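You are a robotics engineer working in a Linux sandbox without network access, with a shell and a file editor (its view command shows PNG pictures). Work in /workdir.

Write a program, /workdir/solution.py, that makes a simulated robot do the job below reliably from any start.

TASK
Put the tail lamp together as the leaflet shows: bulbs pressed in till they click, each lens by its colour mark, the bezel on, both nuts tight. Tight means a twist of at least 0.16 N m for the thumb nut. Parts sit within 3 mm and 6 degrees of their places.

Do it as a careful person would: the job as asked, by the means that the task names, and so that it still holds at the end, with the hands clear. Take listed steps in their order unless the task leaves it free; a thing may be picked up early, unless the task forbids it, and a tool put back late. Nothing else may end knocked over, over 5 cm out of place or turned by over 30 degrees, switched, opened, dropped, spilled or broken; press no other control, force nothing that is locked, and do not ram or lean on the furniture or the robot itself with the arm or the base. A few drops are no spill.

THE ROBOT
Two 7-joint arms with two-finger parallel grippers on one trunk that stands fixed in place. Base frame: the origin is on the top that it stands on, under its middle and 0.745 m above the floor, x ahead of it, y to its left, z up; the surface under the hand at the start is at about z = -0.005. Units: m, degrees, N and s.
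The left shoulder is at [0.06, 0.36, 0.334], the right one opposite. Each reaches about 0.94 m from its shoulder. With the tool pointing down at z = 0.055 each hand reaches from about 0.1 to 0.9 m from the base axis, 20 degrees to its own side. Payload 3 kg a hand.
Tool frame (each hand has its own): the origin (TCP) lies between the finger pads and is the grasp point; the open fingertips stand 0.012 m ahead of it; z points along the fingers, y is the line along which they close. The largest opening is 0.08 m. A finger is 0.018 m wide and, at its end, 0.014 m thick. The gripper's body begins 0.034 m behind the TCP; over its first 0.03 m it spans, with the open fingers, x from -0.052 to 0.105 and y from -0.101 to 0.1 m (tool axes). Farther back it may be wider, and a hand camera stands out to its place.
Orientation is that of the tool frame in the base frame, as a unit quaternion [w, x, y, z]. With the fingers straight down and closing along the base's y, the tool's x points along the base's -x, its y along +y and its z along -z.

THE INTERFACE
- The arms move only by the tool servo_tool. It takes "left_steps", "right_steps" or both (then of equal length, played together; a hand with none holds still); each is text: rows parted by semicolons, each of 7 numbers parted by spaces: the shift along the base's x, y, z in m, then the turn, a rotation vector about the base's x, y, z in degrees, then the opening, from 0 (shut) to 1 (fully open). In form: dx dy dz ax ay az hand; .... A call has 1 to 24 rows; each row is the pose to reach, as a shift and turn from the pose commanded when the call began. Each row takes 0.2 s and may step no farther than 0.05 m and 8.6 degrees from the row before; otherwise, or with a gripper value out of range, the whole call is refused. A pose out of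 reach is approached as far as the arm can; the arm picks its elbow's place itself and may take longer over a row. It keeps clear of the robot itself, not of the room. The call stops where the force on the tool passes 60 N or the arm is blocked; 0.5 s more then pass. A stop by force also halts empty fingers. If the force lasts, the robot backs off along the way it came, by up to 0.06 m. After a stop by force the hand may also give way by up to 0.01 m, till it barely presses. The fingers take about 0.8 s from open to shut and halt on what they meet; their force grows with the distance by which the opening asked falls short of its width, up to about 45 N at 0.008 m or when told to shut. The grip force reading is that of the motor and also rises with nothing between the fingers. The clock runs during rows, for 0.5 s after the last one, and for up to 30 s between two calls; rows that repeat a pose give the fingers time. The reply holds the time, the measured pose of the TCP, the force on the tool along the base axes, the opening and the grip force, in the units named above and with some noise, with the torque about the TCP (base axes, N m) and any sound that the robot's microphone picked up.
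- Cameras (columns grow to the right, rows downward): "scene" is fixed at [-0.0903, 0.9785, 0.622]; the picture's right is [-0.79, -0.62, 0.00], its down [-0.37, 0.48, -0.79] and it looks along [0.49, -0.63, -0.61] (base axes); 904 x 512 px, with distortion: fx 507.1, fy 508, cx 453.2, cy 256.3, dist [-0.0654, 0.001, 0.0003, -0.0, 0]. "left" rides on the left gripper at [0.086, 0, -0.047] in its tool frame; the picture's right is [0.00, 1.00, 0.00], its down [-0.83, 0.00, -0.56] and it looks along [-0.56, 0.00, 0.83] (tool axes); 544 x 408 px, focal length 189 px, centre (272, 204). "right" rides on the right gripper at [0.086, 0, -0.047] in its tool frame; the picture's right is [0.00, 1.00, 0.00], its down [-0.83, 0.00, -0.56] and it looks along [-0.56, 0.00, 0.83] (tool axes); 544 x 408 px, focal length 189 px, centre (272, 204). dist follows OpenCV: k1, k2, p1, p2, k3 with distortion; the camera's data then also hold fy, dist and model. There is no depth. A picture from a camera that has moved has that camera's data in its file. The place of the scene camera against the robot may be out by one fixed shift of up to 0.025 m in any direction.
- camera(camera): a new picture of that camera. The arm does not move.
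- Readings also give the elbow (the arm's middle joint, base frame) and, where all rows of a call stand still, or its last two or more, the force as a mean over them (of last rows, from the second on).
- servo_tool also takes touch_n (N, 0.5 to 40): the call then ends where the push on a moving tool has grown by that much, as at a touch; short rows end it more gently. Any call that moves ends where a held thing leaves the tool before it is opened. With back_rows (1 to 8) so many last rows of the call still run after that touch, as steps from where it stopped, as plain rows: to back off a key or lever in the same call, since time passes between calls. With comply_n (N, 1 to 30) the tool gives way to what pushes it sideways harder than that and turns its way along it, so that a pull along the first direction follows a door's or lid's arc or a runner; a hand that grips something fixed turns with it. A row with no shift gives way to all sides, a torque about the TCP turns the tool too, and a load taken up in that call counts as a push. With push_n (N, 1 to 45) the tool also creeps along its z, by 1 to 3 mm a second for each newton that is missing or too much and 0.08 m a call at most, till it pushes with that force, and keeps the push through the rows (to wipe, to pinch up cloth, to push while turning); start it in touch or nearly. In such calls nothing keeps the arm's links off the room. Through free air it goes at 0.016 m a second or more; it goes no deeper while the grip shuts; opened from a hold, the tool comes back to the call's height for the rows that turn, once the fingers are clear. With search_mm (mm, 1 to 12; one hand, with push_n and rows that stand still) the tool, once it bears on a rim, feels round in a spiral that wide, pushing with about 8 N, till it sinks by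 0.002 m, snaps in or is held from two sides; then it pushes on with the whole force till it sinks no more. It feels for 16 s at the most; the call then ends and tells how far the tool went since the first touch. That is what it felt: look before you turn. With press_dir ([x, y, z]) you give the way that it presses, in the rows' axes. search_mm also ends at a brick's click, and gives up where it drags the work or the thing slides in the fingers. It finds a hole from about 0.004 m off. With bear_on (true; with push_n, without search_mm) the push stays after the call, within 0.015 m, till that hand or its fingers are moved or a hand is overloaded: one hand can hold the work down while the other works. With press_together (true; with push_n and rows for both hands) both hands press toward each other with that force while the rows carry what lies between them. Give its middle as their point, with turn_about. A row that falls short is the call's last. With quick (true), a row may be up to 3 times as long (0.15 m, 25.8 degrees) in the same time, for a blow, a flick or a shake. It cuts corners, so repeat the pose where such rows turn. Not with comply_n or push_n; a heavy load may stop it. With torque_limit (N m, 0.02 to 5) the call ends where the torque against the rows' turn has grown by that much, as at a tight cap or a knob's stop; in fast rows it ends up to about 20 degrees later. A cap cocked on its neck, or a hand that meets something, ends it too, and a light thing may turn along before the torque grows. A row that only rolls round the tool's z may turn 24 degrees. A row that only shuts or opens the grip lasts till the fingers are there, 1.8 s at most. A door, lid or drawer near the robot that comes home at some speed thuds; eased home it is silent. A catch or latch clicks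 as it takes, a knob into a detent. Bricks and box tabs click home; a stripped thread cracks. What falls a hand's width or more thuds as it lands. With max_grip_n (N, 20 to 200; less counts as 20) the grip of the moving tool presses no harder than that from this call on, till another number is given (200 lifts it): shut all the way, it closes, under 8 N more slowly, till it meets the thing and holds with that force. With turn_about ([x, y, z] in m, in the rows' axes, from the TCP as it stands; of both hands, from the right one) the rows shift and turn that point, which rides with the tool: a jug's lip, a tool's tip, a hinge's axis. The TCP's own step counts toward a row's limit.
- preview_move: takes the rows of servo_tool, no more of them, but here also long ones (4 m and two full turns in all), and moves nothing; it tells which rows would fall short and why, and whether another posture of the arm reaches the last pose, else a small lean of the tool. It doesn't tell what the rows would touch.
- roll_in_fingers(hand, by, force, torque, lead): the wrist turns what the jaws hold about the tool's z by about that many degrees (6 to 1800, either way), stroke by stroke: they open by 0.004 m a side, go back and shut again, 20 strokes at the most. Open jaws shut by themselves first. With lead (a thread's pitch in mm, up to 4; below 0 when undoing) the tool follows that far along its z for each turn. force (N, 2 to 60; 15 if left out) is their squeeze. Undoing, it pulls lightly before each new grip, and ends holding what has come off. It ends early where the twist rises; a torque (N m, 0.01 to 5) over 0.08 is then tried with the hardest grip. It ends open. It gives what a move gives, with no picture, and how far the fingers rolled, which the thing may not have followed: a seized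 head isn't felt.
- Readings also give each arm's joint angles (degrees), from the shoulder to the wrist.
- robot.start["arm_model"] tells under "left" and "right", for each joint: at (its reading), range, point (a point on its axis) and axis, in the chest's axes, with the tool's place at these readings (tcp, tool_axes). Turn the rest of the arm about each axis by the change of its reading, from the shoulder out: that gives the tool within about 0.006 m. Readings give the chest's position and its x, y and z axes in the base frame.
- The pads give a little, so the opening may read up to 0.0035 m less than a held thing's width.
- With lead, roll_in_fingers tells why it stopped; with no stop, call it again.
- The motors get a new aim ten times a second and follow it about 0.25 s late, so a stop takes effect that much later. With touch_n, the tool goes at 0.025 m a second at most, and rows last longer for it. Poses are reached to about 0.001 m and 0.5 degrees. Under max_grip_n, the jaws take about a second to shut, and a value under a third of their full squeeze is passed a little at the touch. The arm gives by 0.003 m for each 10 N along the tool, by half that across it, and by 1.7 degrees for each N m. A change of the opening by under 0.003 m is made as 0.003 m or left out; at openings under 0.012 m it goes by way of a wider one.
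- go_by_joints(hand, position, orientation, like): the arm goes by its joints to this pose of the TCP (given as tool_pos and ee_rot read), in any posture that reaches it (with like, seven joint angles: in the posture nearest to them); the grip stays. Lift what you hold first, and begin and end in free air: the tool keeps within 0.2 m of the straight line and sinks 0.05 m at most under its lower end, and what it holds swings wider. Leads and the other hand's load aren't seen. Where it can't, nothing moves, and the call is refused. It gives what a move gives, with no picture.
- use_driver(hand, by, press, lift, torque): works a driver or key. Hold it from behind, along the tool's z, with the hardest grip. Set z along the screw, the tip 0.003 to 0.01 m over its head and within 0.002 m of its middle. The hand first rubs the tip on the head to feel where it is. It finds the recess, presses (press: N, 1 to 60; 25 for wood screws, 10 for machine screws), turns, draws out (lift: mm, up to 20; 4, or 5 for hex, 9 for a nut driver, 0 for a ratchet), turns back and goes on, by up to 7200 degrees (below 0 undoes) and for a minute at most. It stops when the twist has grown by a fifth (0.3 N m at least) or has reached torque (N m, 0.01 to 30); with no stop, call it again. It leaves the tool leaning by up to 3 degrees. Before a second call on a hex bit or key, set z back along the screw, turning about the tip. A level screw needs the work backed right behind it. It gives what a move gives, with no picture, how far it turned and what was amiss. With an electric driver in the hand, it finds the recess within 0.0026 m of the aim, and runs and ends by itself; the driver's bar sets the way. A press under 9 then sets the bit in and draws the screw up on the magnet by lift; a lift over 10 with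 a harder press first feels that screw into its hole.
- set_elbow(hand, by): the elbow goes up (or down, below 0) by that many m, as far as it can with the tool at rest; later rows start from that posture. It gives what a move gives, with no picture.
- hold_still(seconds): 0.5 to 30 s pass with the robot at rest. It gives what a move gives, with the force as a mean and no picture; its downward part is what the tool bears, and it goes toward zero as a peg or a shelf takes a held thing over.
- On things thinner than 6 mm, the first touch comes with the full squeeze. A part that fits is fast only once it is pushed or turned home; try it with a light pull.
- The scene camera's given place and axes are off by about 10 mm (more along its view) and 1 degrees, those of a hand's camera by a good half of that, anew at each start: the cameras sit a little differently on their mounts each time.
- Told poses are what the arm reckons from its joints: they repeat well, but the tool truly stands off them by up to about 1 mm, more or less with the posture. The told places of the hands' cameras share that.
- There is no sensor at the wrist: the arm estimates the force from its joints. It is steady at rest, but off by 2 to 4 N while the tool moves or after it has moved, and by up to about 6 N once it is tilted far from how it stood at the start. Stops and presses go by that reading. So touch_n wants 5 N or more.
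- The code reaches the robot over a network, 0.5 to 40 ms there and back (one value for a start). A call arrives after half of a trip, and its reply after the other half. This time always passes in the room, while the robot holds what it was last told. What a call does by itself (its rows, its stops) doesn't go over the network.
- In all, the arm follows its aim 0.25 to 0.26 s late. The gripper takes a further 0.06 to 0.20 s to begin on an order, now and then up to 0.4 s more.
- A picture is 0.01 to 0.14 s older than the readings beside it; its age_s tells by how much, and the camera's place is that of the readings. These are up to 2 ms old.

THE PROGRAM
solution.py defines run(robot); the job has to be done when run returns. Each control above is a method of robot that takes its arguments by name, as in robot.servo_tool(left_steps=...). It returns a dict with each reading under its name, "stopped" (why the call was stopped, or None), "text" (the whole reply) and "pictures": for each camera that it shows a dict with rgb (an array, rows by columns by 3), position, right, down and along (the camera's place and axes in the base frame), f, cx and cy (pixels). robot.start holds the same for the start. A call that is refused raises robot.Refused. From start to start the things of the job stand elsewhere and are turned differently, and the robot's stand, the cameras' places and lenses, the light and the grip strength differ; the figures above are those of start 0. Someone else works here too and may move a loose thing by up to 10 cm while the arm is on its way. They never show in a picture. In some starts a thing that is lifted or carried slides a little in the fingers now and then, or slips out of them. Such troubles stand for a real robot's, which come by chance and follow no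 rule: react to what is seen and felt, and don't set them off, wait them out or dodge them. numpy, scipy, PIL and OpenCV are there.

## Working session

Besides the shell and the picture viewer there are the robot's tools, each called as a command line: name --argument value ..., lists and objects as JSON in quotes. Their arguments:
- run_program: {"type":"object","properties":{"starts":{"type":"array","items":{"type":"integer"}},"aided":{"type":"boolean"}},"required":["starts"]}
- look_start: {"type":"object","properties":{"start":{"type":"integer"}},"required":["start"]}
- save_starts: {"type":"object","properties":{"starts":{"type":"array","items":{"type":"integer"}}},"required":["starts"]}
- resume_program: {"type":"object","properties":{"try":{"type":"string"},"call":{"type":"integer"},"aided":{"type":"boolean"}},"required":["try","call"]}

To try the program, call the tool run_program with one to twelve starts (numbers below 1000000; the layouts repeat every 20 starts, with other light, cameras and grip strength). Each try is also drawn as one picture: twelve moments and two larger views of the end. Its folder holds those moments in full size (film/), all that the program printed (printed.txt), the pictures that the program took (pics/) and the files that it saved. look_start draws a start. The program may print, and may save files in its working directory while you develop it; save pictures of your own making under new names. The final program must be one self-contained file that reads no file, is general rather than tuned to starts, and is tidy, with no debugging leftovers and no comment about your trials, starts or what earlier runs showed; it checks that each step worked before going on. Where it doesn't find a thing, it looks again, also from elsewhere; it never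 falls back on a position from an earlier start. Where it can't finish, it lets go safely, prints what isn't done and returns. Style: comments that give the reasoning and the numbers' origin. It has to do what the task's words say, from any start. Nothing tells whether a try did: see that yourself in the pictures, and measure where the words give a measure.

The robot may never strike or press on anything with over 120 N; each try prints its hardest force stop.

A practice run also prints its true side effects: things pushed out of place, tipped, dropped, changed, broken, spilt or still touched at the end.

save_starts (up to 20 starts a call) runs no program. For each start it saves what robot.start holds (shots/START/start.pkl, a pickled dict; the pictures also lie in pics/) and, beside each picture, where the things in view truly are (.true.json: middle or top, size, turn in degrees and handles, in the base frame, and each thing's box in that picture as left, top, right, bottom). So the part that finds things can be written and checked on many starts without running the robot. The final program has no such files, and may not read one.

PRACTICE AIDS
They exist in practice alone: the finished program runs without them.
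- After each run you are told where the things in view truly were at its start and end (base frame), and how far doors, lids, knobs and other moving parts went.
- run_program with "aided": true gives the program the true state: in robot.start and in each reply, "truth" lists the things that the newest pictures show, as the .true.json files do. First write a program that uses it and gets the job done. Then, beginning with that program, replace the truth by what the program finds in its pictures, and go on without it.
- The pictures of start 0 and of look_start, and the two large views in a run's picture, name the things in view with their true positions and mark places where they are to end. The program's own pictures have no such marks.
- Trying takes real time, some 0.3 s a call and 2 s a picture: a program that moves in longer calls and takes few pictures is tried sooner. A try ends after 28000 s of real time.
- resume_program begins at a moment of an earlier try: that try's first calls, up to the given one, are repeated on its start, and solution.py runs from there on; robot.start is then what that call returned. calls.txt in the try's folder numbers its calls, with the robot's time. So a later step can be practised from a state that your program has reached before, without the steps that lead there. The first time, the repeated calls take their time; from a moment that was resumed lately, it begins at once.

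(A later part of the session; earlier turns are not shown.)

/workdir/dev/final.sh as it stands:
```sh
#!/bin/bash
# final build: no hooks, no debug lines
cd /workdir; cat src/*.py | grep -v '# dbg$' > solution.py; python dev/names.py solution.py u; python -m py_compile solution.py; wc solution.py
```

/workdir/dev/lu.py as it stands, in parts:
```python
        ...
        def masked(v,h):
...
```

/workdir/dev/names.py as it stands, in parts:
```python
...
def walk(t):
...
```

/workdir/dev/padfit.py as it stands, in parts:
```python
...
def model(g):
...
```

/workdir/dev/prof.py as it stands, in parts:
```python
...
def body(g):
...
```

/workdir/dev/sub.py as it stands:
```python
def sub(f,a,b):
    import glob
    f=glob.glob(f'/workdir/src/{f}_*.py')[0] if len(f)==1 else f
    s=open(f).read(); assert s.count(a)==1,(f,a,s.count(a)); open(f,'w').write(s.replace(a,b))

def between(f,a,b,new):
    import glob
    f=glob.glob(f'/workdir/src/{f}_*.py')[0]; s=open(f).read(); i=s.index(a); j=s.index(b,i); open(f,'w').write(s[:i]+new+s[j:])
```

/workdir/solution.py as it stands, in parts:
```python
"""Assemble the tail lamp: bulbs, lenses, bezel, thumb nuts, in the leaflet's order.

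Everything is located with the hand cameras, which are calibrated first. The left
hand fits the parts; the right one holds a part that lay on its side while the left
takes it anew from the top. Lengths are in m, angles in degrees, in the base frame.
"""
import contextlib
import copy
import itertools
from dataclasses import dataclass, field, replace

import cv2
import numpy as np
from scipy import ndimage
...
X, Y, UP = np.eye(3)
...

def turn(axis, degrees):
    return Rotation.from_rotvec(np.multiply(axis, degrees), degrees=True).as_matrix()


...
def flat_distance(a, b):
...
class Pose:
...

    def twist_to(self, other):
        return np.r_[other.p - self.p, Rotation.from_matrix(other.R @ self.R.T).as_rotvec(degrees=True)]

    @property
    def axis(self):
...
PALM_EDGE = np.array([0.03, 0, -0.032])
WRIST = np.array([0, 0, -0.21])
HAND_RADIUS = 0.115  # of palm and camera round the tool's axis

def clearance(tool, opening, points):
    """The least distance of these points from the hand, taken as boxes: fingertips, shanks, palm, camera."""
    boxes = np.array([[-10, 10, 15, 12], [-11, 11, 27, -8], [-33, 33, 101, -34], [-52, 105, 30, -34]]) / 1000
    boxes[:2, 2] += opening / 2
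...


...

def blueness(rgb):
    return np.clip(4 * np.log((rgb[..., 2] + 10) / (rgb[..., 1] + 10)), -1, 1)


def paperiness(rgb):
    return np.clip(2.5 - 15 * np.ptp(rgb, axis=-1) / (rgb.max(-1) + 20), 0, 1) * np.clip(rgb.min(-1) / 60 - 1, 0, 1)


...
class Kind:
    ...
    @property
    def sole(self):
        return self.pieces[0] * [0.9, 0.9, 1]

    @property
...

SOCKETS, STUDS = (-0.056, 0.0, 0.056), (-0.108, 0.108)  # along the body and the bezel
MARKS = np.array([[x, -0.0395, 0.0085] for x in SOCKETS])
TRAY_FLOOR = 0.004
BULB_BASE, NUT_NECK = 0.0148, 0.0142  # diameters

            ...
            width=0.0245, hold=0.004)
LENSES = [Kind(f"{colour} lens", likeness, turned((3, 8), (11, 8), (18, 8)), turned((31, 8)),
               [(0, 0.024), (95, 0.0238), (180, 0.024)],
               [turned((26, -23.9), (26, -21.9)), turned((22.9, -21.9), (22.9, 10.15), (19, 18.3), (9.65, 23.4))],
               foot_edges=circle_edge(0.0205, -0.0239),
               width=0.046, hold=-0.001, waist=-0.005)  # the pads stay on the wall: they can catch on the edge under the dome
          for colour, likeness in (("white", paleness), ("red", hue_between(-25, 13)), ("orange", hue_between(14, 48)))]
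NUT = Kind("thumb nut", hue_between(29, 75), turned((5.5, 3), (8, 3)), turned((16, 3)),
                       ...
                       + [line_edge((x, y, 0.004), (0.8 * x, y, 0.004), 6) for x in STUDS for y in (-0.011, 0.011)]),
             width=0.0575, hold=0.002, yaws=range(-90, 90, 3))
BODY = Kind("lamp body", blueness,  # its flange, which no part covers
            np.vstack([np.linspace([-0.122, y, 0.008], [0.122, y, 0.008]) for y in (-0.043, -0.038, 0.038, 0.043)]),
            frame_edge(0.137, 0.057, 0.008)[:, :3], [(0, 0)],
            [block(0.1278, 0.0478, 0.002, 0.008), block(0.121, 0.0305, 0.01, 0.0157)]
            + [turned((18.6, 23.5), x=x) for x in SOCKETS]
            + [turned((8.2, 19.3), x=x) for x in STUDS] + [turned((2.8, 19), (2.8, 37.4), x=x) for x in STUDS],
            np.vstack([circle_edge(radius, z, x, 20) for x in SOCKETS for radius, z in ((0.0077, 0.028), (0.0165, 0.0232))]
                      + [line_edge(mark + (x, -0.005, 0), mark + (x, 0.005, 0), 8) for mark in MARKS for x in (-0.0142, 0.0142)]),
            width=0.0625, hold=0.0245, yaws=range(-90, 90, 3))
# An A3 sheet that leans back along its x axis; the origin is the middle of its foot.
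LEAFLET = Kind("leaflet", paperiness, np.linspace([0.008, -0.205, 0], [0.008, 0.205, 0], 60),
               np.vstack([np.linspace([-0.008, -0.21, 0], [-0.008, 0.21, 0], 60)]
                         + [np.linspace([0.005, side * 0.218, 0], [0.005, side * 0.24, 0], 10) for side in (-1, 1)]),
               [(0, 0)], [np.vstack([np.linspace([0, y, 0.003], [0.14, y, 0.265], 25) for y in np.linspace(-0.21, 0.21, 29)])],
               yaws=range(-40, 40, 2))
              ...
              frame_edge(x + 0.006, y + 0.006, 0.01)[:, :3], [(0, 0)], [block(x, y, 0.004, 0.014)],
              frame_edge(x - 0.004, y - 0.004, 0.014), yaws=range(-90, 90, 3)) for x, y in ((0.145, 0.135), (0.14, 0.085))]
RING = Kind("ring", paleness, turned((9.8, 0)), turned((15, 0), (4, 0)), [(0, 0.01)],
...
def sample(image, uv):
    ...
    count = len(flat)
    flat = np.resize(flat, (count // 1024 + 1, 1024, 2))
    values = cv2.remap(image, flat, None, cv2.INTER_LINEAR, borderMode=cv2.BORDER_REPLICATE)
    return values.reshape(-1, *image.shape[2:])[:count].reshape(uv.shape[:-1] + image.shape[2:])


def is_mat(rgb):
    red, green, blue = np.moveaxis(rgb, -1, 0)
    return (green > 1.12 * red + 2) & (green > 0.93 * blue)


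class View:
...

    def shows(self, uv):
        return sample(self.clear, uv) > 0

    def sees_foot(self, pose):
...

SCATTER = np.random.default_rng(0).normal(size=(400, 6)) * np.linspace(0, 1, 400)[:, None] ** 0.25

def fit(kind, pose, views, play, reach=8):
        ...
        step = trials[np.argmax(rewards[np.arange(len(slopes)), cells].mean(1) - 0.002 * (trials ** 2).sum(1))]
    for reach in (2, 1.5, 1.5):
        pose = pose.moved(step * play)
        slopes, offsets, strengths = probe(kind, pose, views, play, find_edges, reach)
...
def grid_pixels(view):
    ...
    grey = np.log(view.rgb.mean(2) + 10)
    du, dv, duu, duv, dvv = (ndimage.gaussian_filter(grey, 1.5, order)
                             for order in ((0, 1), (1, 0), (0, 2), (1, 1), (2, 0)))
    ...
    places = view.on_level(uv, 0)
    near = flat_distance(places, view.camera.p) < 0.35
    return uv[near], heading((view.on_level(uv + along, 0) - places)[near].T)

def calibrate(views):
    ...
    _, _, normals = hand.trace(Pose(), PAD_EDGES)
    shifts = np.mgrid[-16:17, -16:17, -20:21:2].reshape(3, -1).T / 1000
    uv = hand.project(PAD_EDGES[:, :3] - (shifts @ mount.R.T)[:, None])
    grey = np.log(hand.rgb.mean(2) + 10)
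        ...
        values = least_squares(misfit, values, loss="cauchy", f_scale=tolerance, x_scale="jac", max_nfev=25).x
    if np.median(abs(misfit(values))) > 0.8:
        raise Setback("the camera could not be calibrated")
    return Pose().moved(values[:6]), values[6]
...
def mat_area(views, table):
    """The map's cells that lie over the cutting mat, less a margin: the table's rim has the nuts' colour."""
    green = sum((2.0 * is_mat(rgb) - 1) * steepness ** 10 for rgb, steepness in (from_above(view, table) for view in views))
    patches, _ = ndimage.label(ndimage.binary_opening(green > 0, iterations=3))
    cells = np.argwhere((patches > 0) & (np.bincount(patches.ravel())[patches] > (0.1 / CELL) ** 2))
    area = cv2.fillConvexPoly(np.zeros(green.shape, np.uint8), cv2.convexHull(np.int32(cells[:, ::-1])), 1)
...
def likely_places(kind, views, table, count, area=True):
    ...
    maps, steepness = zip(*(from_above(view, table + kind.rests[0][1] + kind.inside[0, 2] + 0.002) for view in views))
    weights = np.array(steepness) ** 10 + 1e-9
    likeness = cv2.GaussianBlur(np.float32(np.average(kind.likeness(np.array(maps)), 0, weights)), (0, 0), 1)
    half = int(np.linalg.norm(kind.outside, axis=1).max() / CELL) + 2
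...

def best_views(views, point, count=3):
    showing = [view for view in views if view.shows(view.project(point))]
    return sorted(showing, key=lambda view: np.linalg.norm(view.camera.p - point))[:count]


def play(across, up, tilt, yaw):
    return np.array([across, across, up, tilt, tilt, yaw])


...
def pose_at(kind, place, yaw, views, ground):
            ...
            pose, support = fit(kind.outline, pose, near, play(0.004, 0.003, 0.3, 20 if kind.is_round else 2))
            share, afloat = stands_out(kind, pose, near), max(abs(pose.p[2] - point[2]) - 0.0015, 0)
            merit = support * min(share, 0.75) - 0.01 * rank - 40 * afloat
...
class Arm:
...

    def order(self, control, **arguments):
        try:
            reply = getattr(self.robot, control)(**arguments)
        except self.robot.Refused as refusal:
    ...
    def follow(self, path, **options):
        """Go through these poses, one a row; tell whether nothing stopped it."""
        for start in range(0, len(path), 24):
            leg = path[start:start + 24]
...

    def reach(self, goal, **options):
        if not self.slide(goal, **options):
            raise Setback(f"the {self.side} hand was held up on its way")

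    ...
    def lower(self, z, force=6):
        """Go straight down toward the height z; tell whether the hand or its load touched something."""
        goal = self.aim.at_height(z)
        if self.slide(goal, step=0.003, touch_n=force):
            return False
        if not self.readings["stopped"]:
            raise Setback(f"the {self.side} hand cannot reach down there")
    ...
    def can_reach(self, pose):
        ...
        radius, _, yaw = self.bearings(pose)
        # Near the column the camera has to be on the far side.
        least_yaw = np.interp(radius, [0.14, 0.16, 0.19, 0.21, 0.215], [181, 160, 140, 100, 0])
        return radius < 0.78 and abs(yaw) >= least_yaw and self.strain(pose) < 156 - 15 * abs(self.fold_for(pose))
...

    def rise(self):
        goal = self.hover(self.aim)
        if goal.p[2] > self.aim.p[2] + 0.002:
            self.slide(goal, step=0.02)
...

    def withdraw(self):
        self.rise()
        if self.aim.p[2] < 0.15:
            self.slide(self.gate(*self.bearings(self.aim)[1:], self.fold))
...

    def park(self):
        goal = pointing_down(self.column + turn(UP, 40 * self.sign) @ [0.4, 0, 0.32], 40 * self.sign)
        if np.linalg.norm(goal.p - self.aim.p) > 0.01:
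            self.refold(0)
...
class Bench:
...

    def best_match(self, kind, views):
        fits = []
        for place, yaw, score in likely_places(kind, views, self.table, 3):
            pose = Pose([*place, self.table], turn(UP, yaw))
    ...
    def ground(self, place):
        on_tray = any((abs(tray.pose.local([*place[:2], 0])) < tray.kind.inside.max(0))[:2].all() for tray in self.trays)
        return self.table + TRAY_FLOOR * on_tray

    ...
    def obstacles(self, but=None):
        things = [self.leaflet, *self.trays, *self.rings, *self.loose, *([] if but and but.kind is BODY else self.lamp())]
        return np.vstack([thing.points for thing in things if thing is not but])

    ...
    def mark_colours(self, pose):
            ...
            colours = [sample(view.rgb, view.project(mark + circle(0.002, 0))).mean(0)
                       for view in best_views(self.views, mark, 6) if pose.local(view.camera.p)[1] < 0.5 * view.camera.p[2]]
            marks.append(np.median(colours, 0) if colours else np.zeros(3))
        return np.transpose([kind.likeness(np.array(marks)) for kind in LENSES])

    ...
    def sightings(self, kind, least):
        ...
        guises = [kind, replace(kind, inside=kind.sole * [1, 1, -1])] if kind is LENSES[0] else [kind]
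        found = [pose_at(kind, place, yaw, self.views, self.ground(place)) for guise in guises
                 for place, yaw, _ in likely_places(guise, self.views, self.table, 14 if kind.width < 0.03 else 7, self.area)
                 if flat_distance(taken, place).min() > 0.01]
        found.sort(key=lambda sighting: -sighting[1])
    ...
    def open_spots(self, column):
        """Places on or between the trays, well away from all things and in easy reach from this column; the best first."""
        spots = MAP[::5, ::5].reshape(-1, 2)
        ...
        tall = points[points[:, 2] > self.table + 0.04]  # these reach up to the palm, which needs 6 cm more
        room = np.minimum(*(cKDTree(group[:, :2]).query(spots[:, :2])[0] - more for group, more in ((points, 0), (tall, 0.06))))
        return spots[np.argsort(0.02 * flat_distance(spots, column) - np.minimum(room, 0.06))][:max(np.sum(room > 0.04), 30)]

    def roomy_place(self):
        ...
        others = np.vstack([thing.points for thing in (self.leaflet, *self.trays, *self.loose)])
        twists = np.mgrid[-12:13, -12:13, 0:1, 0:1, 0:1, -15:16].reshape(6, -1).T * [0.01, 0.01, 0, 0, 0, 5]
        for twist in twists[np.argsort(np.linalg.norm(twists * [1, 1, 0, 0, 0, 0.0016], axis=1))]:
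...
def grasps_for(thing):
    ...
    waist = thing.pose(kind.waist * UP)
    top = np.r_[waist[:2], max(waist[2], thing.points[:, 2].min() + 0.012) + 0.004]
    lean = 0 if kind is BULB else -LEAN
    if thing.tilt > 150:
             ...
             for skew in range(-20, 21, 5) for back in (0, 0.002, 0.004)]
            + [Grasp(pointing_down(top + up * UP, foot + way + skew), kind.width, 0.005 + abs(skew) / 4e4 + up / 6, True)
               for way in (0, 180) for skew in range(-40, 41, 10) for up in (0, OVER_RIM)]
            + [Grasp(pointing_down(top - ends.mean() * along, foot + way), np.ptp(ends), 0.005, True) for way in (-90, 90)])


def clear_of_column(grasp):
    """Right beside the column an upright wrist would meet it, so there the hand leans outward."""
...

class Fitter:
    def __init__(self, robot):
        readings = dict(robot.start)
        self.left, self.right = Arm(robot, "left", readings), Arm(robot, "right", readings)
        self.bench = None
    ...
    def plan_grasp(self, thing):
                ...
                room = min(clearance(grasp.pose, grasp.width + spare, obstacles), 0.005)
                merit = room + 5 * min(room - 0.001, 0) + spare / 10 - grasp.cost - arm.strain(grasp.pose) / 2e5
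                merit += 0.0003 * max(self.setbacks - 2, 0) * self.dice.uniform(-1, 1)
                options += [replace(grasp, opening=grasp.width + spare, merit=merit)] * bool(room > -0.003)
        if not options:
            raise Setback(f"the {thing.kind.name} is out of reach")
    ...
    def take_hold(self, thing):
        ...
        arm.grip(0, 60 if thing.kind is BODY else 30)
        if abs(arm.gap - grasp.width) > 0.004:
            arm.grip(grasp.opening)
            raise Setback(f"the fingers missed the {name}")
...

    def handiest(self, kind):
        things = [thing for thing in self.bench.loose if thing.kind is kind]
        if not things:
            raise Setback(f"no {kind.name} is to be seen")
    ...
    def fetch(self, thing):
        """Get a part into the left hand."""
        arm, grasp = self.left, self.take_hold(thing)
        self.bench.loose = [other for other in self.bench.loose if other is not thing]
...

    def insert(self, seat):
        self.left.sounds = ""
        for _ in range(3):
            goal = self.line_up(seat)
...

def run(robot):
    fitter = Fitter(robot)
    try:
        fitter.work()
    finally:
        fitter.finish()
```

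```bash
cd /workdir && cp -r src /tmp/src_before_tidy && cp solution.py /tmp/before_tidy.py && cat > /tmp/e.py <<'EOF'
exec(open('dev/sub.py').read())
# ---- a
between('a', '"""Assemble', 'import contextlib', '''"""Assemble the tail lamp: bulbs, lenses, bezel, thumb nuts, in the leaflet's order.

The parts fit to half a millimetre, while the cameras' told places are off by several.
So the left hand's camera is calibrated first, and each thing is then placed by fitting
its known shape to the edges in that camera's pictures. The last millimetres go by touch.

The left hand fits all parts. The right one only holds a bulb that lay on its side, while
the left takes it anew from the top. A step that does not work out raises a Setback: the
hands put down what they hold, the whole table is looked over again and the work resumes.

Lengths are in m, angles in degrees and forces in N, in the base frame, unless said otherwise.
"""
''')
sub('a', '''def turn(axis, degrees):
''', '''def turn(axis, degrees):
    """The matrix of a turn about a unit axis."""
''')
sub('a', '''    def twist_to(self, other):
''', '''    def twist_to(self, other):
        """The shift and rotation vector that lead to the other pose, as in a row of servo_tool."""
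''')
# ---- b
sub('b', '''WRIST = np.array([0, 0, -0.21])
''', '''WRIST = np.array([0, 0, -0.21])  # from the arm model
''')
sub('b', '''    boxes = np.array([[-10, 10, 15, 12]''', '''    # Back, front, half width and lower end of each, in mm, from the gripper's given sizes and its pictures.
    boxes = np.array([[-10, 10, 15, 12]''')
sub('b', '''def blueness(rgb):
''', '''def blueness(rgb):
    """Tells the body from the green mat."""
''')
sub('b', '''def paperiness(rgb):
''', '''def paperiness(rgb):
    """1 for what is bright and has next to no colour."""
''')
sub('b', '''    def sole(self):
''', '''    def sole(self):
        """Points just within the rim of its foot."""
''')
sub('b', '''SOCKETS, STUDS = (-0.056, 0.0, 0.056), (-0.108, 0.108)  # along the body and the bezel
MARKS = np.array([[x, -0.0395, 0.0085] for x in SOCKETS])
TRAY_FLOOR = 0.004
''', '''SOCKETS, STUDS = (-0.056, 0.0, 0.056), (-0.108, 0.108)  # along the body and the bezel
MARKS = np.array([[x, -0.0395, 0.0085] for x in SOCKETS])  # the colour marks on the body's flange
TRAY_FLOOR = 0.004  # above the table
''')
sub('b', '''LENSES = [Kind(''', '''# A lens is held low, with the pads on its wall: they can catch on the edge under the dome.
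LENSES = [Kind(''')
sub('b', '''               foot_edges=circle_edge(0.0205, -0.0239),
               width=0.046, hold=-0.001, waist=-0.005)  # the pads stay on the wall: they can catch on the edge under the dome
''', '''               foot_edges=circle_edge(0.0205, -0.0239), width=0.046, hold=-0.001, waist=-0.005)
''')
between('b', '            np.vstack([circle_edge(radius, z, x, 20)', '            width=0.0625', '''            np.vstack([circle_edge(radius, z, x, 20)
                       for x in SOCKETS for radius, z in ((0.0077, 0.028), (0.0165, 0.0232))]
                      + [line_edge(mark + (x, -0.005, 0), mark + (x, 0.005, 0), 8)
                         for mark in MARKS for x in (-0.0142, 0.0142)]),
''')
sub('b', '''               [(0, 0)], [np.vstack([np.linspace([0, y, 0.003]''', '''               [(0, 0)],
               [np.vstack([np.linspace([0, y, 0.003]''')
sub('b', '''yaws=range(-90, 90, 3)) for x, y in ((0.145''', '''yaws=range(-90, 90, 3))
         for x, y in ((0.145''')
# ---- c
sub('c', '''    flat = np.resize(flat, (count // 1024 + 1, 1024, 2))
''', '''    flat = np.resize(flat, (count // 1024 + 1, 1024, 2))  # remap takes no side longer than 32767
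''')
sub('c', '''def is_mat(rgb):
''', '''def is_mat(rgb):
    """The cutting mat is a bluish green."""
''')
sub('c', '''    def shows(self, uv):
''', '''    def shows(self, uv):
        """Which of these pixels are not masked."""
''')
sub('c', '''SCATTER = np.random''', '''# A fixed cloud of trial steps, denser toward its first one, which is no step at all.
SCATTER = np.random''')
sub('c', '''    for reach in (2, 1.5, 1.5):
''', '''    # Then least squares, in which edges more than a pixel or two off count for little, with the play as a prior.
    for reach in (2, 1.5, 1.5):
''')
# ---- d
sub('d', '''    du, dv, duu, duv, dvv =''', '''    # A line is a ridge of brightness, some 3 pixels wide; the second derivatives give its sharpness and direction.
    du, dv, duu, duv, dvv =''')
sub('d', '''    near = flat_distance(places, view.camera.p) < 0.35
''', '''    near = flat_distance(places, view.camera.p) < 0.35  # farther off, the lines blur
''')
sub('d', '''    shifts = np.mgrid[-16:17, -16:17, -20:21:2].reshape(3, -1).T / 1000
''', '''    shifts = np.mgrid[-16:17, -16:17, -20:21:2].reshape(3, -1).T / 1000  # three times the mount's given error
''')
sub('d', '''    if np.median(abs(misfit(values))) > 0.8:
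''', '''    if np.median(abs(misfit(values))) > 0.8:  # a true fit leaves a fraction of a pixel
''')
# ---- e
sub('e', '''    green = sum((2.0 * is_mat(rgb) - 1) * steepness ** 10 for rgb, steepness in (from_above(view, table) for view in views))
''', '''    green = sum((2.0 * is_mat(rgb) - 1) * steepness ** 10
                for rgb, steepness in (from_above(view, table) for view in views))
''')
sub('e', '''    weights = np.array(steepness) ** 10 + 1e-9
''', '''    weights = np.array(steepness) ** 10 + 1e-9  # the steepest view all but decides: it smears tall things least
''')
sub('e', '''def best_views(views, point, count=3):
''', '''def best_views(views, point, count=3):
    """The nearest views that show the point."""
''')
sub('e', '''def play(across, up, tilt, yaw):
''', '''def play(across, up, tilt, yaw):
    """By how much a pose may be off, in the form of a twist."""
''')
sub('e', '''            share, afloat =''', '''            # A shape that fits only off the ground, by more than the 1.5 mm that sight errs, is the wrong one.
            share, afloat =''')
# ---- g
sub('g', '''        on_tray = any((abs(tray.pose.local([*place[:2], 0])) < tray.kind.inside.max(0))[:2].all() for tray in self.trays)
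''', '''        """The height of what a thing at this place lies on."""
        on_tray = any((abs(tray.pose.local([*place[:2], 0])) < tray.kind.inside.max(0))[:2].all()
                      for tray in self.trays)
''')
sub('g', '''        things = [self.leaflet, *self.trays, *self.rings, *self.loose, *([] if but and but.kind is BODY else self.lamp())]
''', '''        """Points on all things but the one to be grasped."""
        lamp = [] if but and but.kind is BODY else self.lamp()
        things = [self.leaflet, *self.trays, *self.rings, *self.loose, *lamp]
''')
sub('g', '''                       for view in best_views(self.views, mark, 6) if pose.local(view.camera.p)[1] < 0.5 * view.camera.p[2]]
''', '''                       for view in best_views(self.views, mark, 6)
                       if pose.local(view.camera.p)[1] < 0.5 * view.camera.p[2]]
''')
sub('g', '''        found = [pose_at(kind, place, yaw, self.views, self.ground(place)) for guise in guises
                 for place, yaw, _ in likely_places(guise, self.views, self.table, 14 if kind.width < 0.03 else 7, self.area)
''', '''        count = 14 if kind.width < 0.03 else 7  # small parts have more look-alikes
        found = [pose_at(kind, place, yaw, self.views, self.ground(place)) for guise in guises
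                 for place, yaw, _ in likely_places(guise, self.views, self.table, count, self.area)
''')
sub('g', '''"""Places on or between the trays, well away from all things and in easy reach from this column; the best first."""''',
 '''"""Free places on or between the trays in easy reach from this column, the best first.

        The open fingers round a lens take 4 cm from its middle; over 6 cm gain nothing.
        """''')
sub('g', '''        room = np.minimum(*(cKDTree(group[:, :2]).query(spots[:, :2])[0] - more for group, more in ((points, 0), (tall, 0.06))))
''', '''        room = np.minimum(*(cKDTree(group[:, :2]).query(spots[:, :2])[0] - more
                            for group, more in ((points, 0), (tall, 0.06))))
''')
sub('g', '''        return spots[np.argsort(0.02 * flat_distance(spots, column) - np.minimum(room, 0.06))][:max(np.sum(room > 0.04), 30)]
''', '''        ranking = np.argsort(0.02 * flat_distance(spots, column) - np.minimum(room, 0.06))
        return spots[ranking[:max(np.sum(room > 0.04), 30)]]
''')
sub('g', '''    def best_match(self, kind, views):
''', '''    def best_match(self, kind, views):
        """The one thing of this kind that stands on the table."""
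''')
sub('g', '''        twists = np.mgrid[-12:13''', '''        # Shifts of up to 12 cm and turns of up to 75 degrees, the least first; a degree moves its ends by some 2 mm.
        twists = np.mgrid[-12:13''')
# ---- f
sub('f', '''    def order(self, control, **arguments):
''', '''    def order(self, control, **arguments):
        """Call one of the robot's controls, and keep its readings and what was heard."""
''')
sub('f', '''        """Go through these poses, one a row; tell whether nothing stopped it."""
''', '''        """Go through these poses, one a row and 24 rows a call; tell whether nothing stopped it."""
''')
sub('f', '''    def reach(self, goal, **options):
''', '''    def reach(self, goal, **options):
        """Like slide, where nothing may be in the way."""
''')
sub('f', '''        """Go straight down toward the height z; tell whether the hand or its load touched something."""
''', '''        """Go straight down toward the height z; tell whether the hand or its load touched something.

        The force reads up to 4 N off in motion, so 6 N is about the lightest touch that can be trusted.
        """
''')
sub('f', '''        # Near the column the camera has to be on the far side.
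''', '''        # These limits come from the arm model. Near the column the camera has to be on the far side.
''')
sub('f', '''    def rise(self):
''', '''    def rise(self):
        """Go straight up to the height for hovering."""
''')
sub('f', '''    def withdraw(self):
''', '''    def withdraw(self):
        """Rise, and unless the hand is high over everything, go to the nearest gate."""
''')
sub('f', '''    def park(self):
''', '''    def park(self):
        """Go out to the arm's own side, higher than the leaflet."""
''')
# ---- h
sub('h', '''            + [Grasp(pointing_down(top + up * UP, foot + way + skew), kind.width, 0.005 + abs(skew) / 4e4 + up / 6, True)
               for way in (0, 180) for skew in range(-40, 41, 10) for up in (0, OVER_RIM)]
            + [Grasp(pointing_down(top - ends.mean() * along, foot + way), np.ptp(ends), 0.005, True) for way in (-90, 90)])
''', '''            + [Grasp(pointing_down(top + up * UP, foot + way + skew), kind.width,
                     0.005 + abs(skew) / 4e4 + up / 6, makeshift=True)
               for way in (0, 180) for skew in range(-40, 41, 10) for up in (0, OVER_RIM)]
            + [Grasp(pointing_down(top - ends.mean() * along, foot + way), np.ptp(ends), 0.005, makeshift=True)
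               for way in (-90, 90)])
''')
sub('h', '''    top = np.r_[waist[:2], max(waist[2], thing.points[:, 2].min() + 0.012) + 0.004]
''', '''    # The fingertips stand 12 mm ahead of the TCP and are to stay 4 mm off the ground.
    top = np.r_[waist[:2], max(waist[2], thing.points[:, 2].min() + 0.012) + 0.004]
''')
sub('h', '''class Fitter:
''', '''class Fitter:
    """Carries out the job and keeps track of how far it has got."""

''')
sub('h', '''                merit = room + 5 * min''', '''                # Room counts most, and sixfold below 1 mm; wide jaws and an easy wrist decide among equals.
                merit = room + 5 * min''')
sub('h', '''                options += [replace(grasp, opening=grasp.width + spare, merit=merit)] * bool(room > -0.003)
''', '''                if room > -0.003:  # the hand is that much slimmer than its boxes
                    options.append(replace(grasp, opening=grasp.width + spare, merit=merit))
''')
sub('h', '''        if abs(arm.gap - grasp.width) > 0.004:
''', '''        if abs(arm.gap - grasp.width) > 0.004:  # the pads give by up to 3.5 mm
''')
sub('h', '''    def handiest(self, kind):
''', '''    def handiest(self, kind):
        """The loose part of this kind that is easiest to take; that also makes room for the others."""
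''')
sub('h', '''        """Get a part into the left hand."""
''', '''        """Get a part into the left hand. One that lies badly is first laid better, to be looked at anew."""
''')
sub('h', '''    def insert(self, seat):
''', '''    def insert(self, seat):
        """Get the held part onto its seat, lining it up afresh after a miss."""
''')
between('h', 'def run(robot):', '        fitter.finish()', '''def run(robot):
    fitter = Fitter(robot)
    try:
        fitter.work()
    except Exception as fault:  # whatever it was, no part may stay in a hand and no hand on the lamp
        print(f"Giving up: {fault!r}.")
''')
sub('h', "        fitter.finish()", "    fitter.finish()")
EOF
python /tmp/e.py && dev/final.sh; awk 'length>120{print FILENAME": "FNR": "length": "$0}' solution.py; tail -30 solution.py; cat > dev/same.py <<'EOF'
import ast,sys,difflib
def code(f):
    t=ast.parse(open(f).read())
    for n in ast.walk(t):
        if isinstance(n,(ast.FunctionDef,ast.ClassDef,ast.Module)) and ast.get_docstring(n): n.body=n.body[1:] or [ast.Pass()]
    return ast.unparse(t).split('\n')
print('\n'.join(l[:200] for l in difflib.unified_diff(code(sys.argv[1]),code(sys.argv[2]),n=0,lineterm='')))
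EOF
python dev/same.py /tmp/before_tidy.py solution.py
```

```text
unused {'line_edge', 'run', 'outline'} []
 1642 10608 84306 solution.py
                for seat in self.to_do():
                    self.mount(seat)
                    self.setbacks = 0
                return
            except Setback as why:
                print(f"Setback: {why}.")
                self.setbacks += 1

    def finish(self):
        """Let go, get the hands clear and tell what is left undone."""
        for step in (self.free_hands, self.right.park, self.left.park):
            try:
                step()
            except Setback as why:
                print(f"Setback: {why}.")
        done = [seat.kind for seat in self.bench.mounted] if self.bench else []
        undone = [f"{count - done.count(kind)} {kind.name} not fitted"
                  for kind, count in PARTS.items() if done.count(kind) < count]
        if self.slack_nuts:
            undone.append(f"{self.slack_nuts} {NUT.name} not felt to be tight")
        print(f"Not finished: {', '.join(undone)}." if undone else "The tail lamp is assembled.")


def run(robot):
    fitter = Fitter(robot)
    try:
        fitter.work()
    except Exception as fault:  # whatever it was, no part may stay in a hand and no hand on the lamp
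        print(f"Giving up: {fault!r}.")
    fitter.finish()
--- 
+++ 
@@ -707 +707,2 @@
-        things = [self.leaflet, *self.trays, *self.rings, *self.loose, *([] if but and but.kind is BODY else self.lamp())]
+        lamp = [] if but and but.kind is BODY else self.lamp()
+        things = [self.leaflet, *self.trays, *self.rings, *self.loose, *lamp]
@@ -749 +750,2 @@
-        found = [pose_at(kind, place, yaw, self.views, self.ground(place)) for guise in guises for place, yaw, _ in likely_places(guise, self.views, self.table, 14 if kind.width < 0.03 else 7, self.a
+        count = 14 if kind.width < 0.03 else 7
+        found = [pose_at(kind, place, yaw, self.views, self.ground(place)) for guise in guises for place, yaw, _ in likely_places(guise, self.views, self.table, count, self.area) if flat_distance(tak
@@ -785 +787,2 @@
-        return spots[np.argsort(0.02 * flat_distance(spots, column) - np.minimum(room, 0.06))][:max(np.sum(room > 0.04), 30)]
+        ranking = np.argsort(0.02 * flat_distance(spots, column) - np.minimum(room, 0.06))
+        return spots[ranking[:max(np.sum(room > 0.04), 30)]]
@@ -840 +843 @@
-    return [Grasp(pointing_down(top - back * along, foot + skew, lean), kind.width, abs(skew) / 8000 + back / 3) for skew in range(-20, 21, 5) for back in (0, 0.002, 0.004)] + [Grasp(pointing_down(to
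+    return [Grasp(pointing_down(top - back * along, foot + skew, lean), kind.width, abs(skew) / 8000 + back / 3) for skew in range(-20, 21, 5) for back in (0, 0.002, 0.004)] + [Grasp(pointing_down(to
@@ -896 +899,2 @@
-                options += [replace(grasp, opening=grasp.width + spare, merit=merit)] * bool(room > -0.003)
+                if room > -0.003:
+                    options.append(replace(grasp, opening=grasp.width + spare, merit=merit))
@@ -1239,2 +1243,3 @@
-    finally:
-        fitter.finish()
+    except Exception as fault:
+        print(f'Giving up: {fault!r}.')
+    fitter.finish()
```

```bash
cd /workdir && python - <<'EOF'
exec(open('dev/sub.py').read())
sub('h', "# the hand is that much slimmer than its boxes", "# so slight an overlap is worth a try, as the hand stops at a touch")
EOF
dev/final.sh; awk 'length>120' solution.py
```

```text
unused {'outline', 'run', 'line_edge'} []
 1642 10614 84327 solution.py
```

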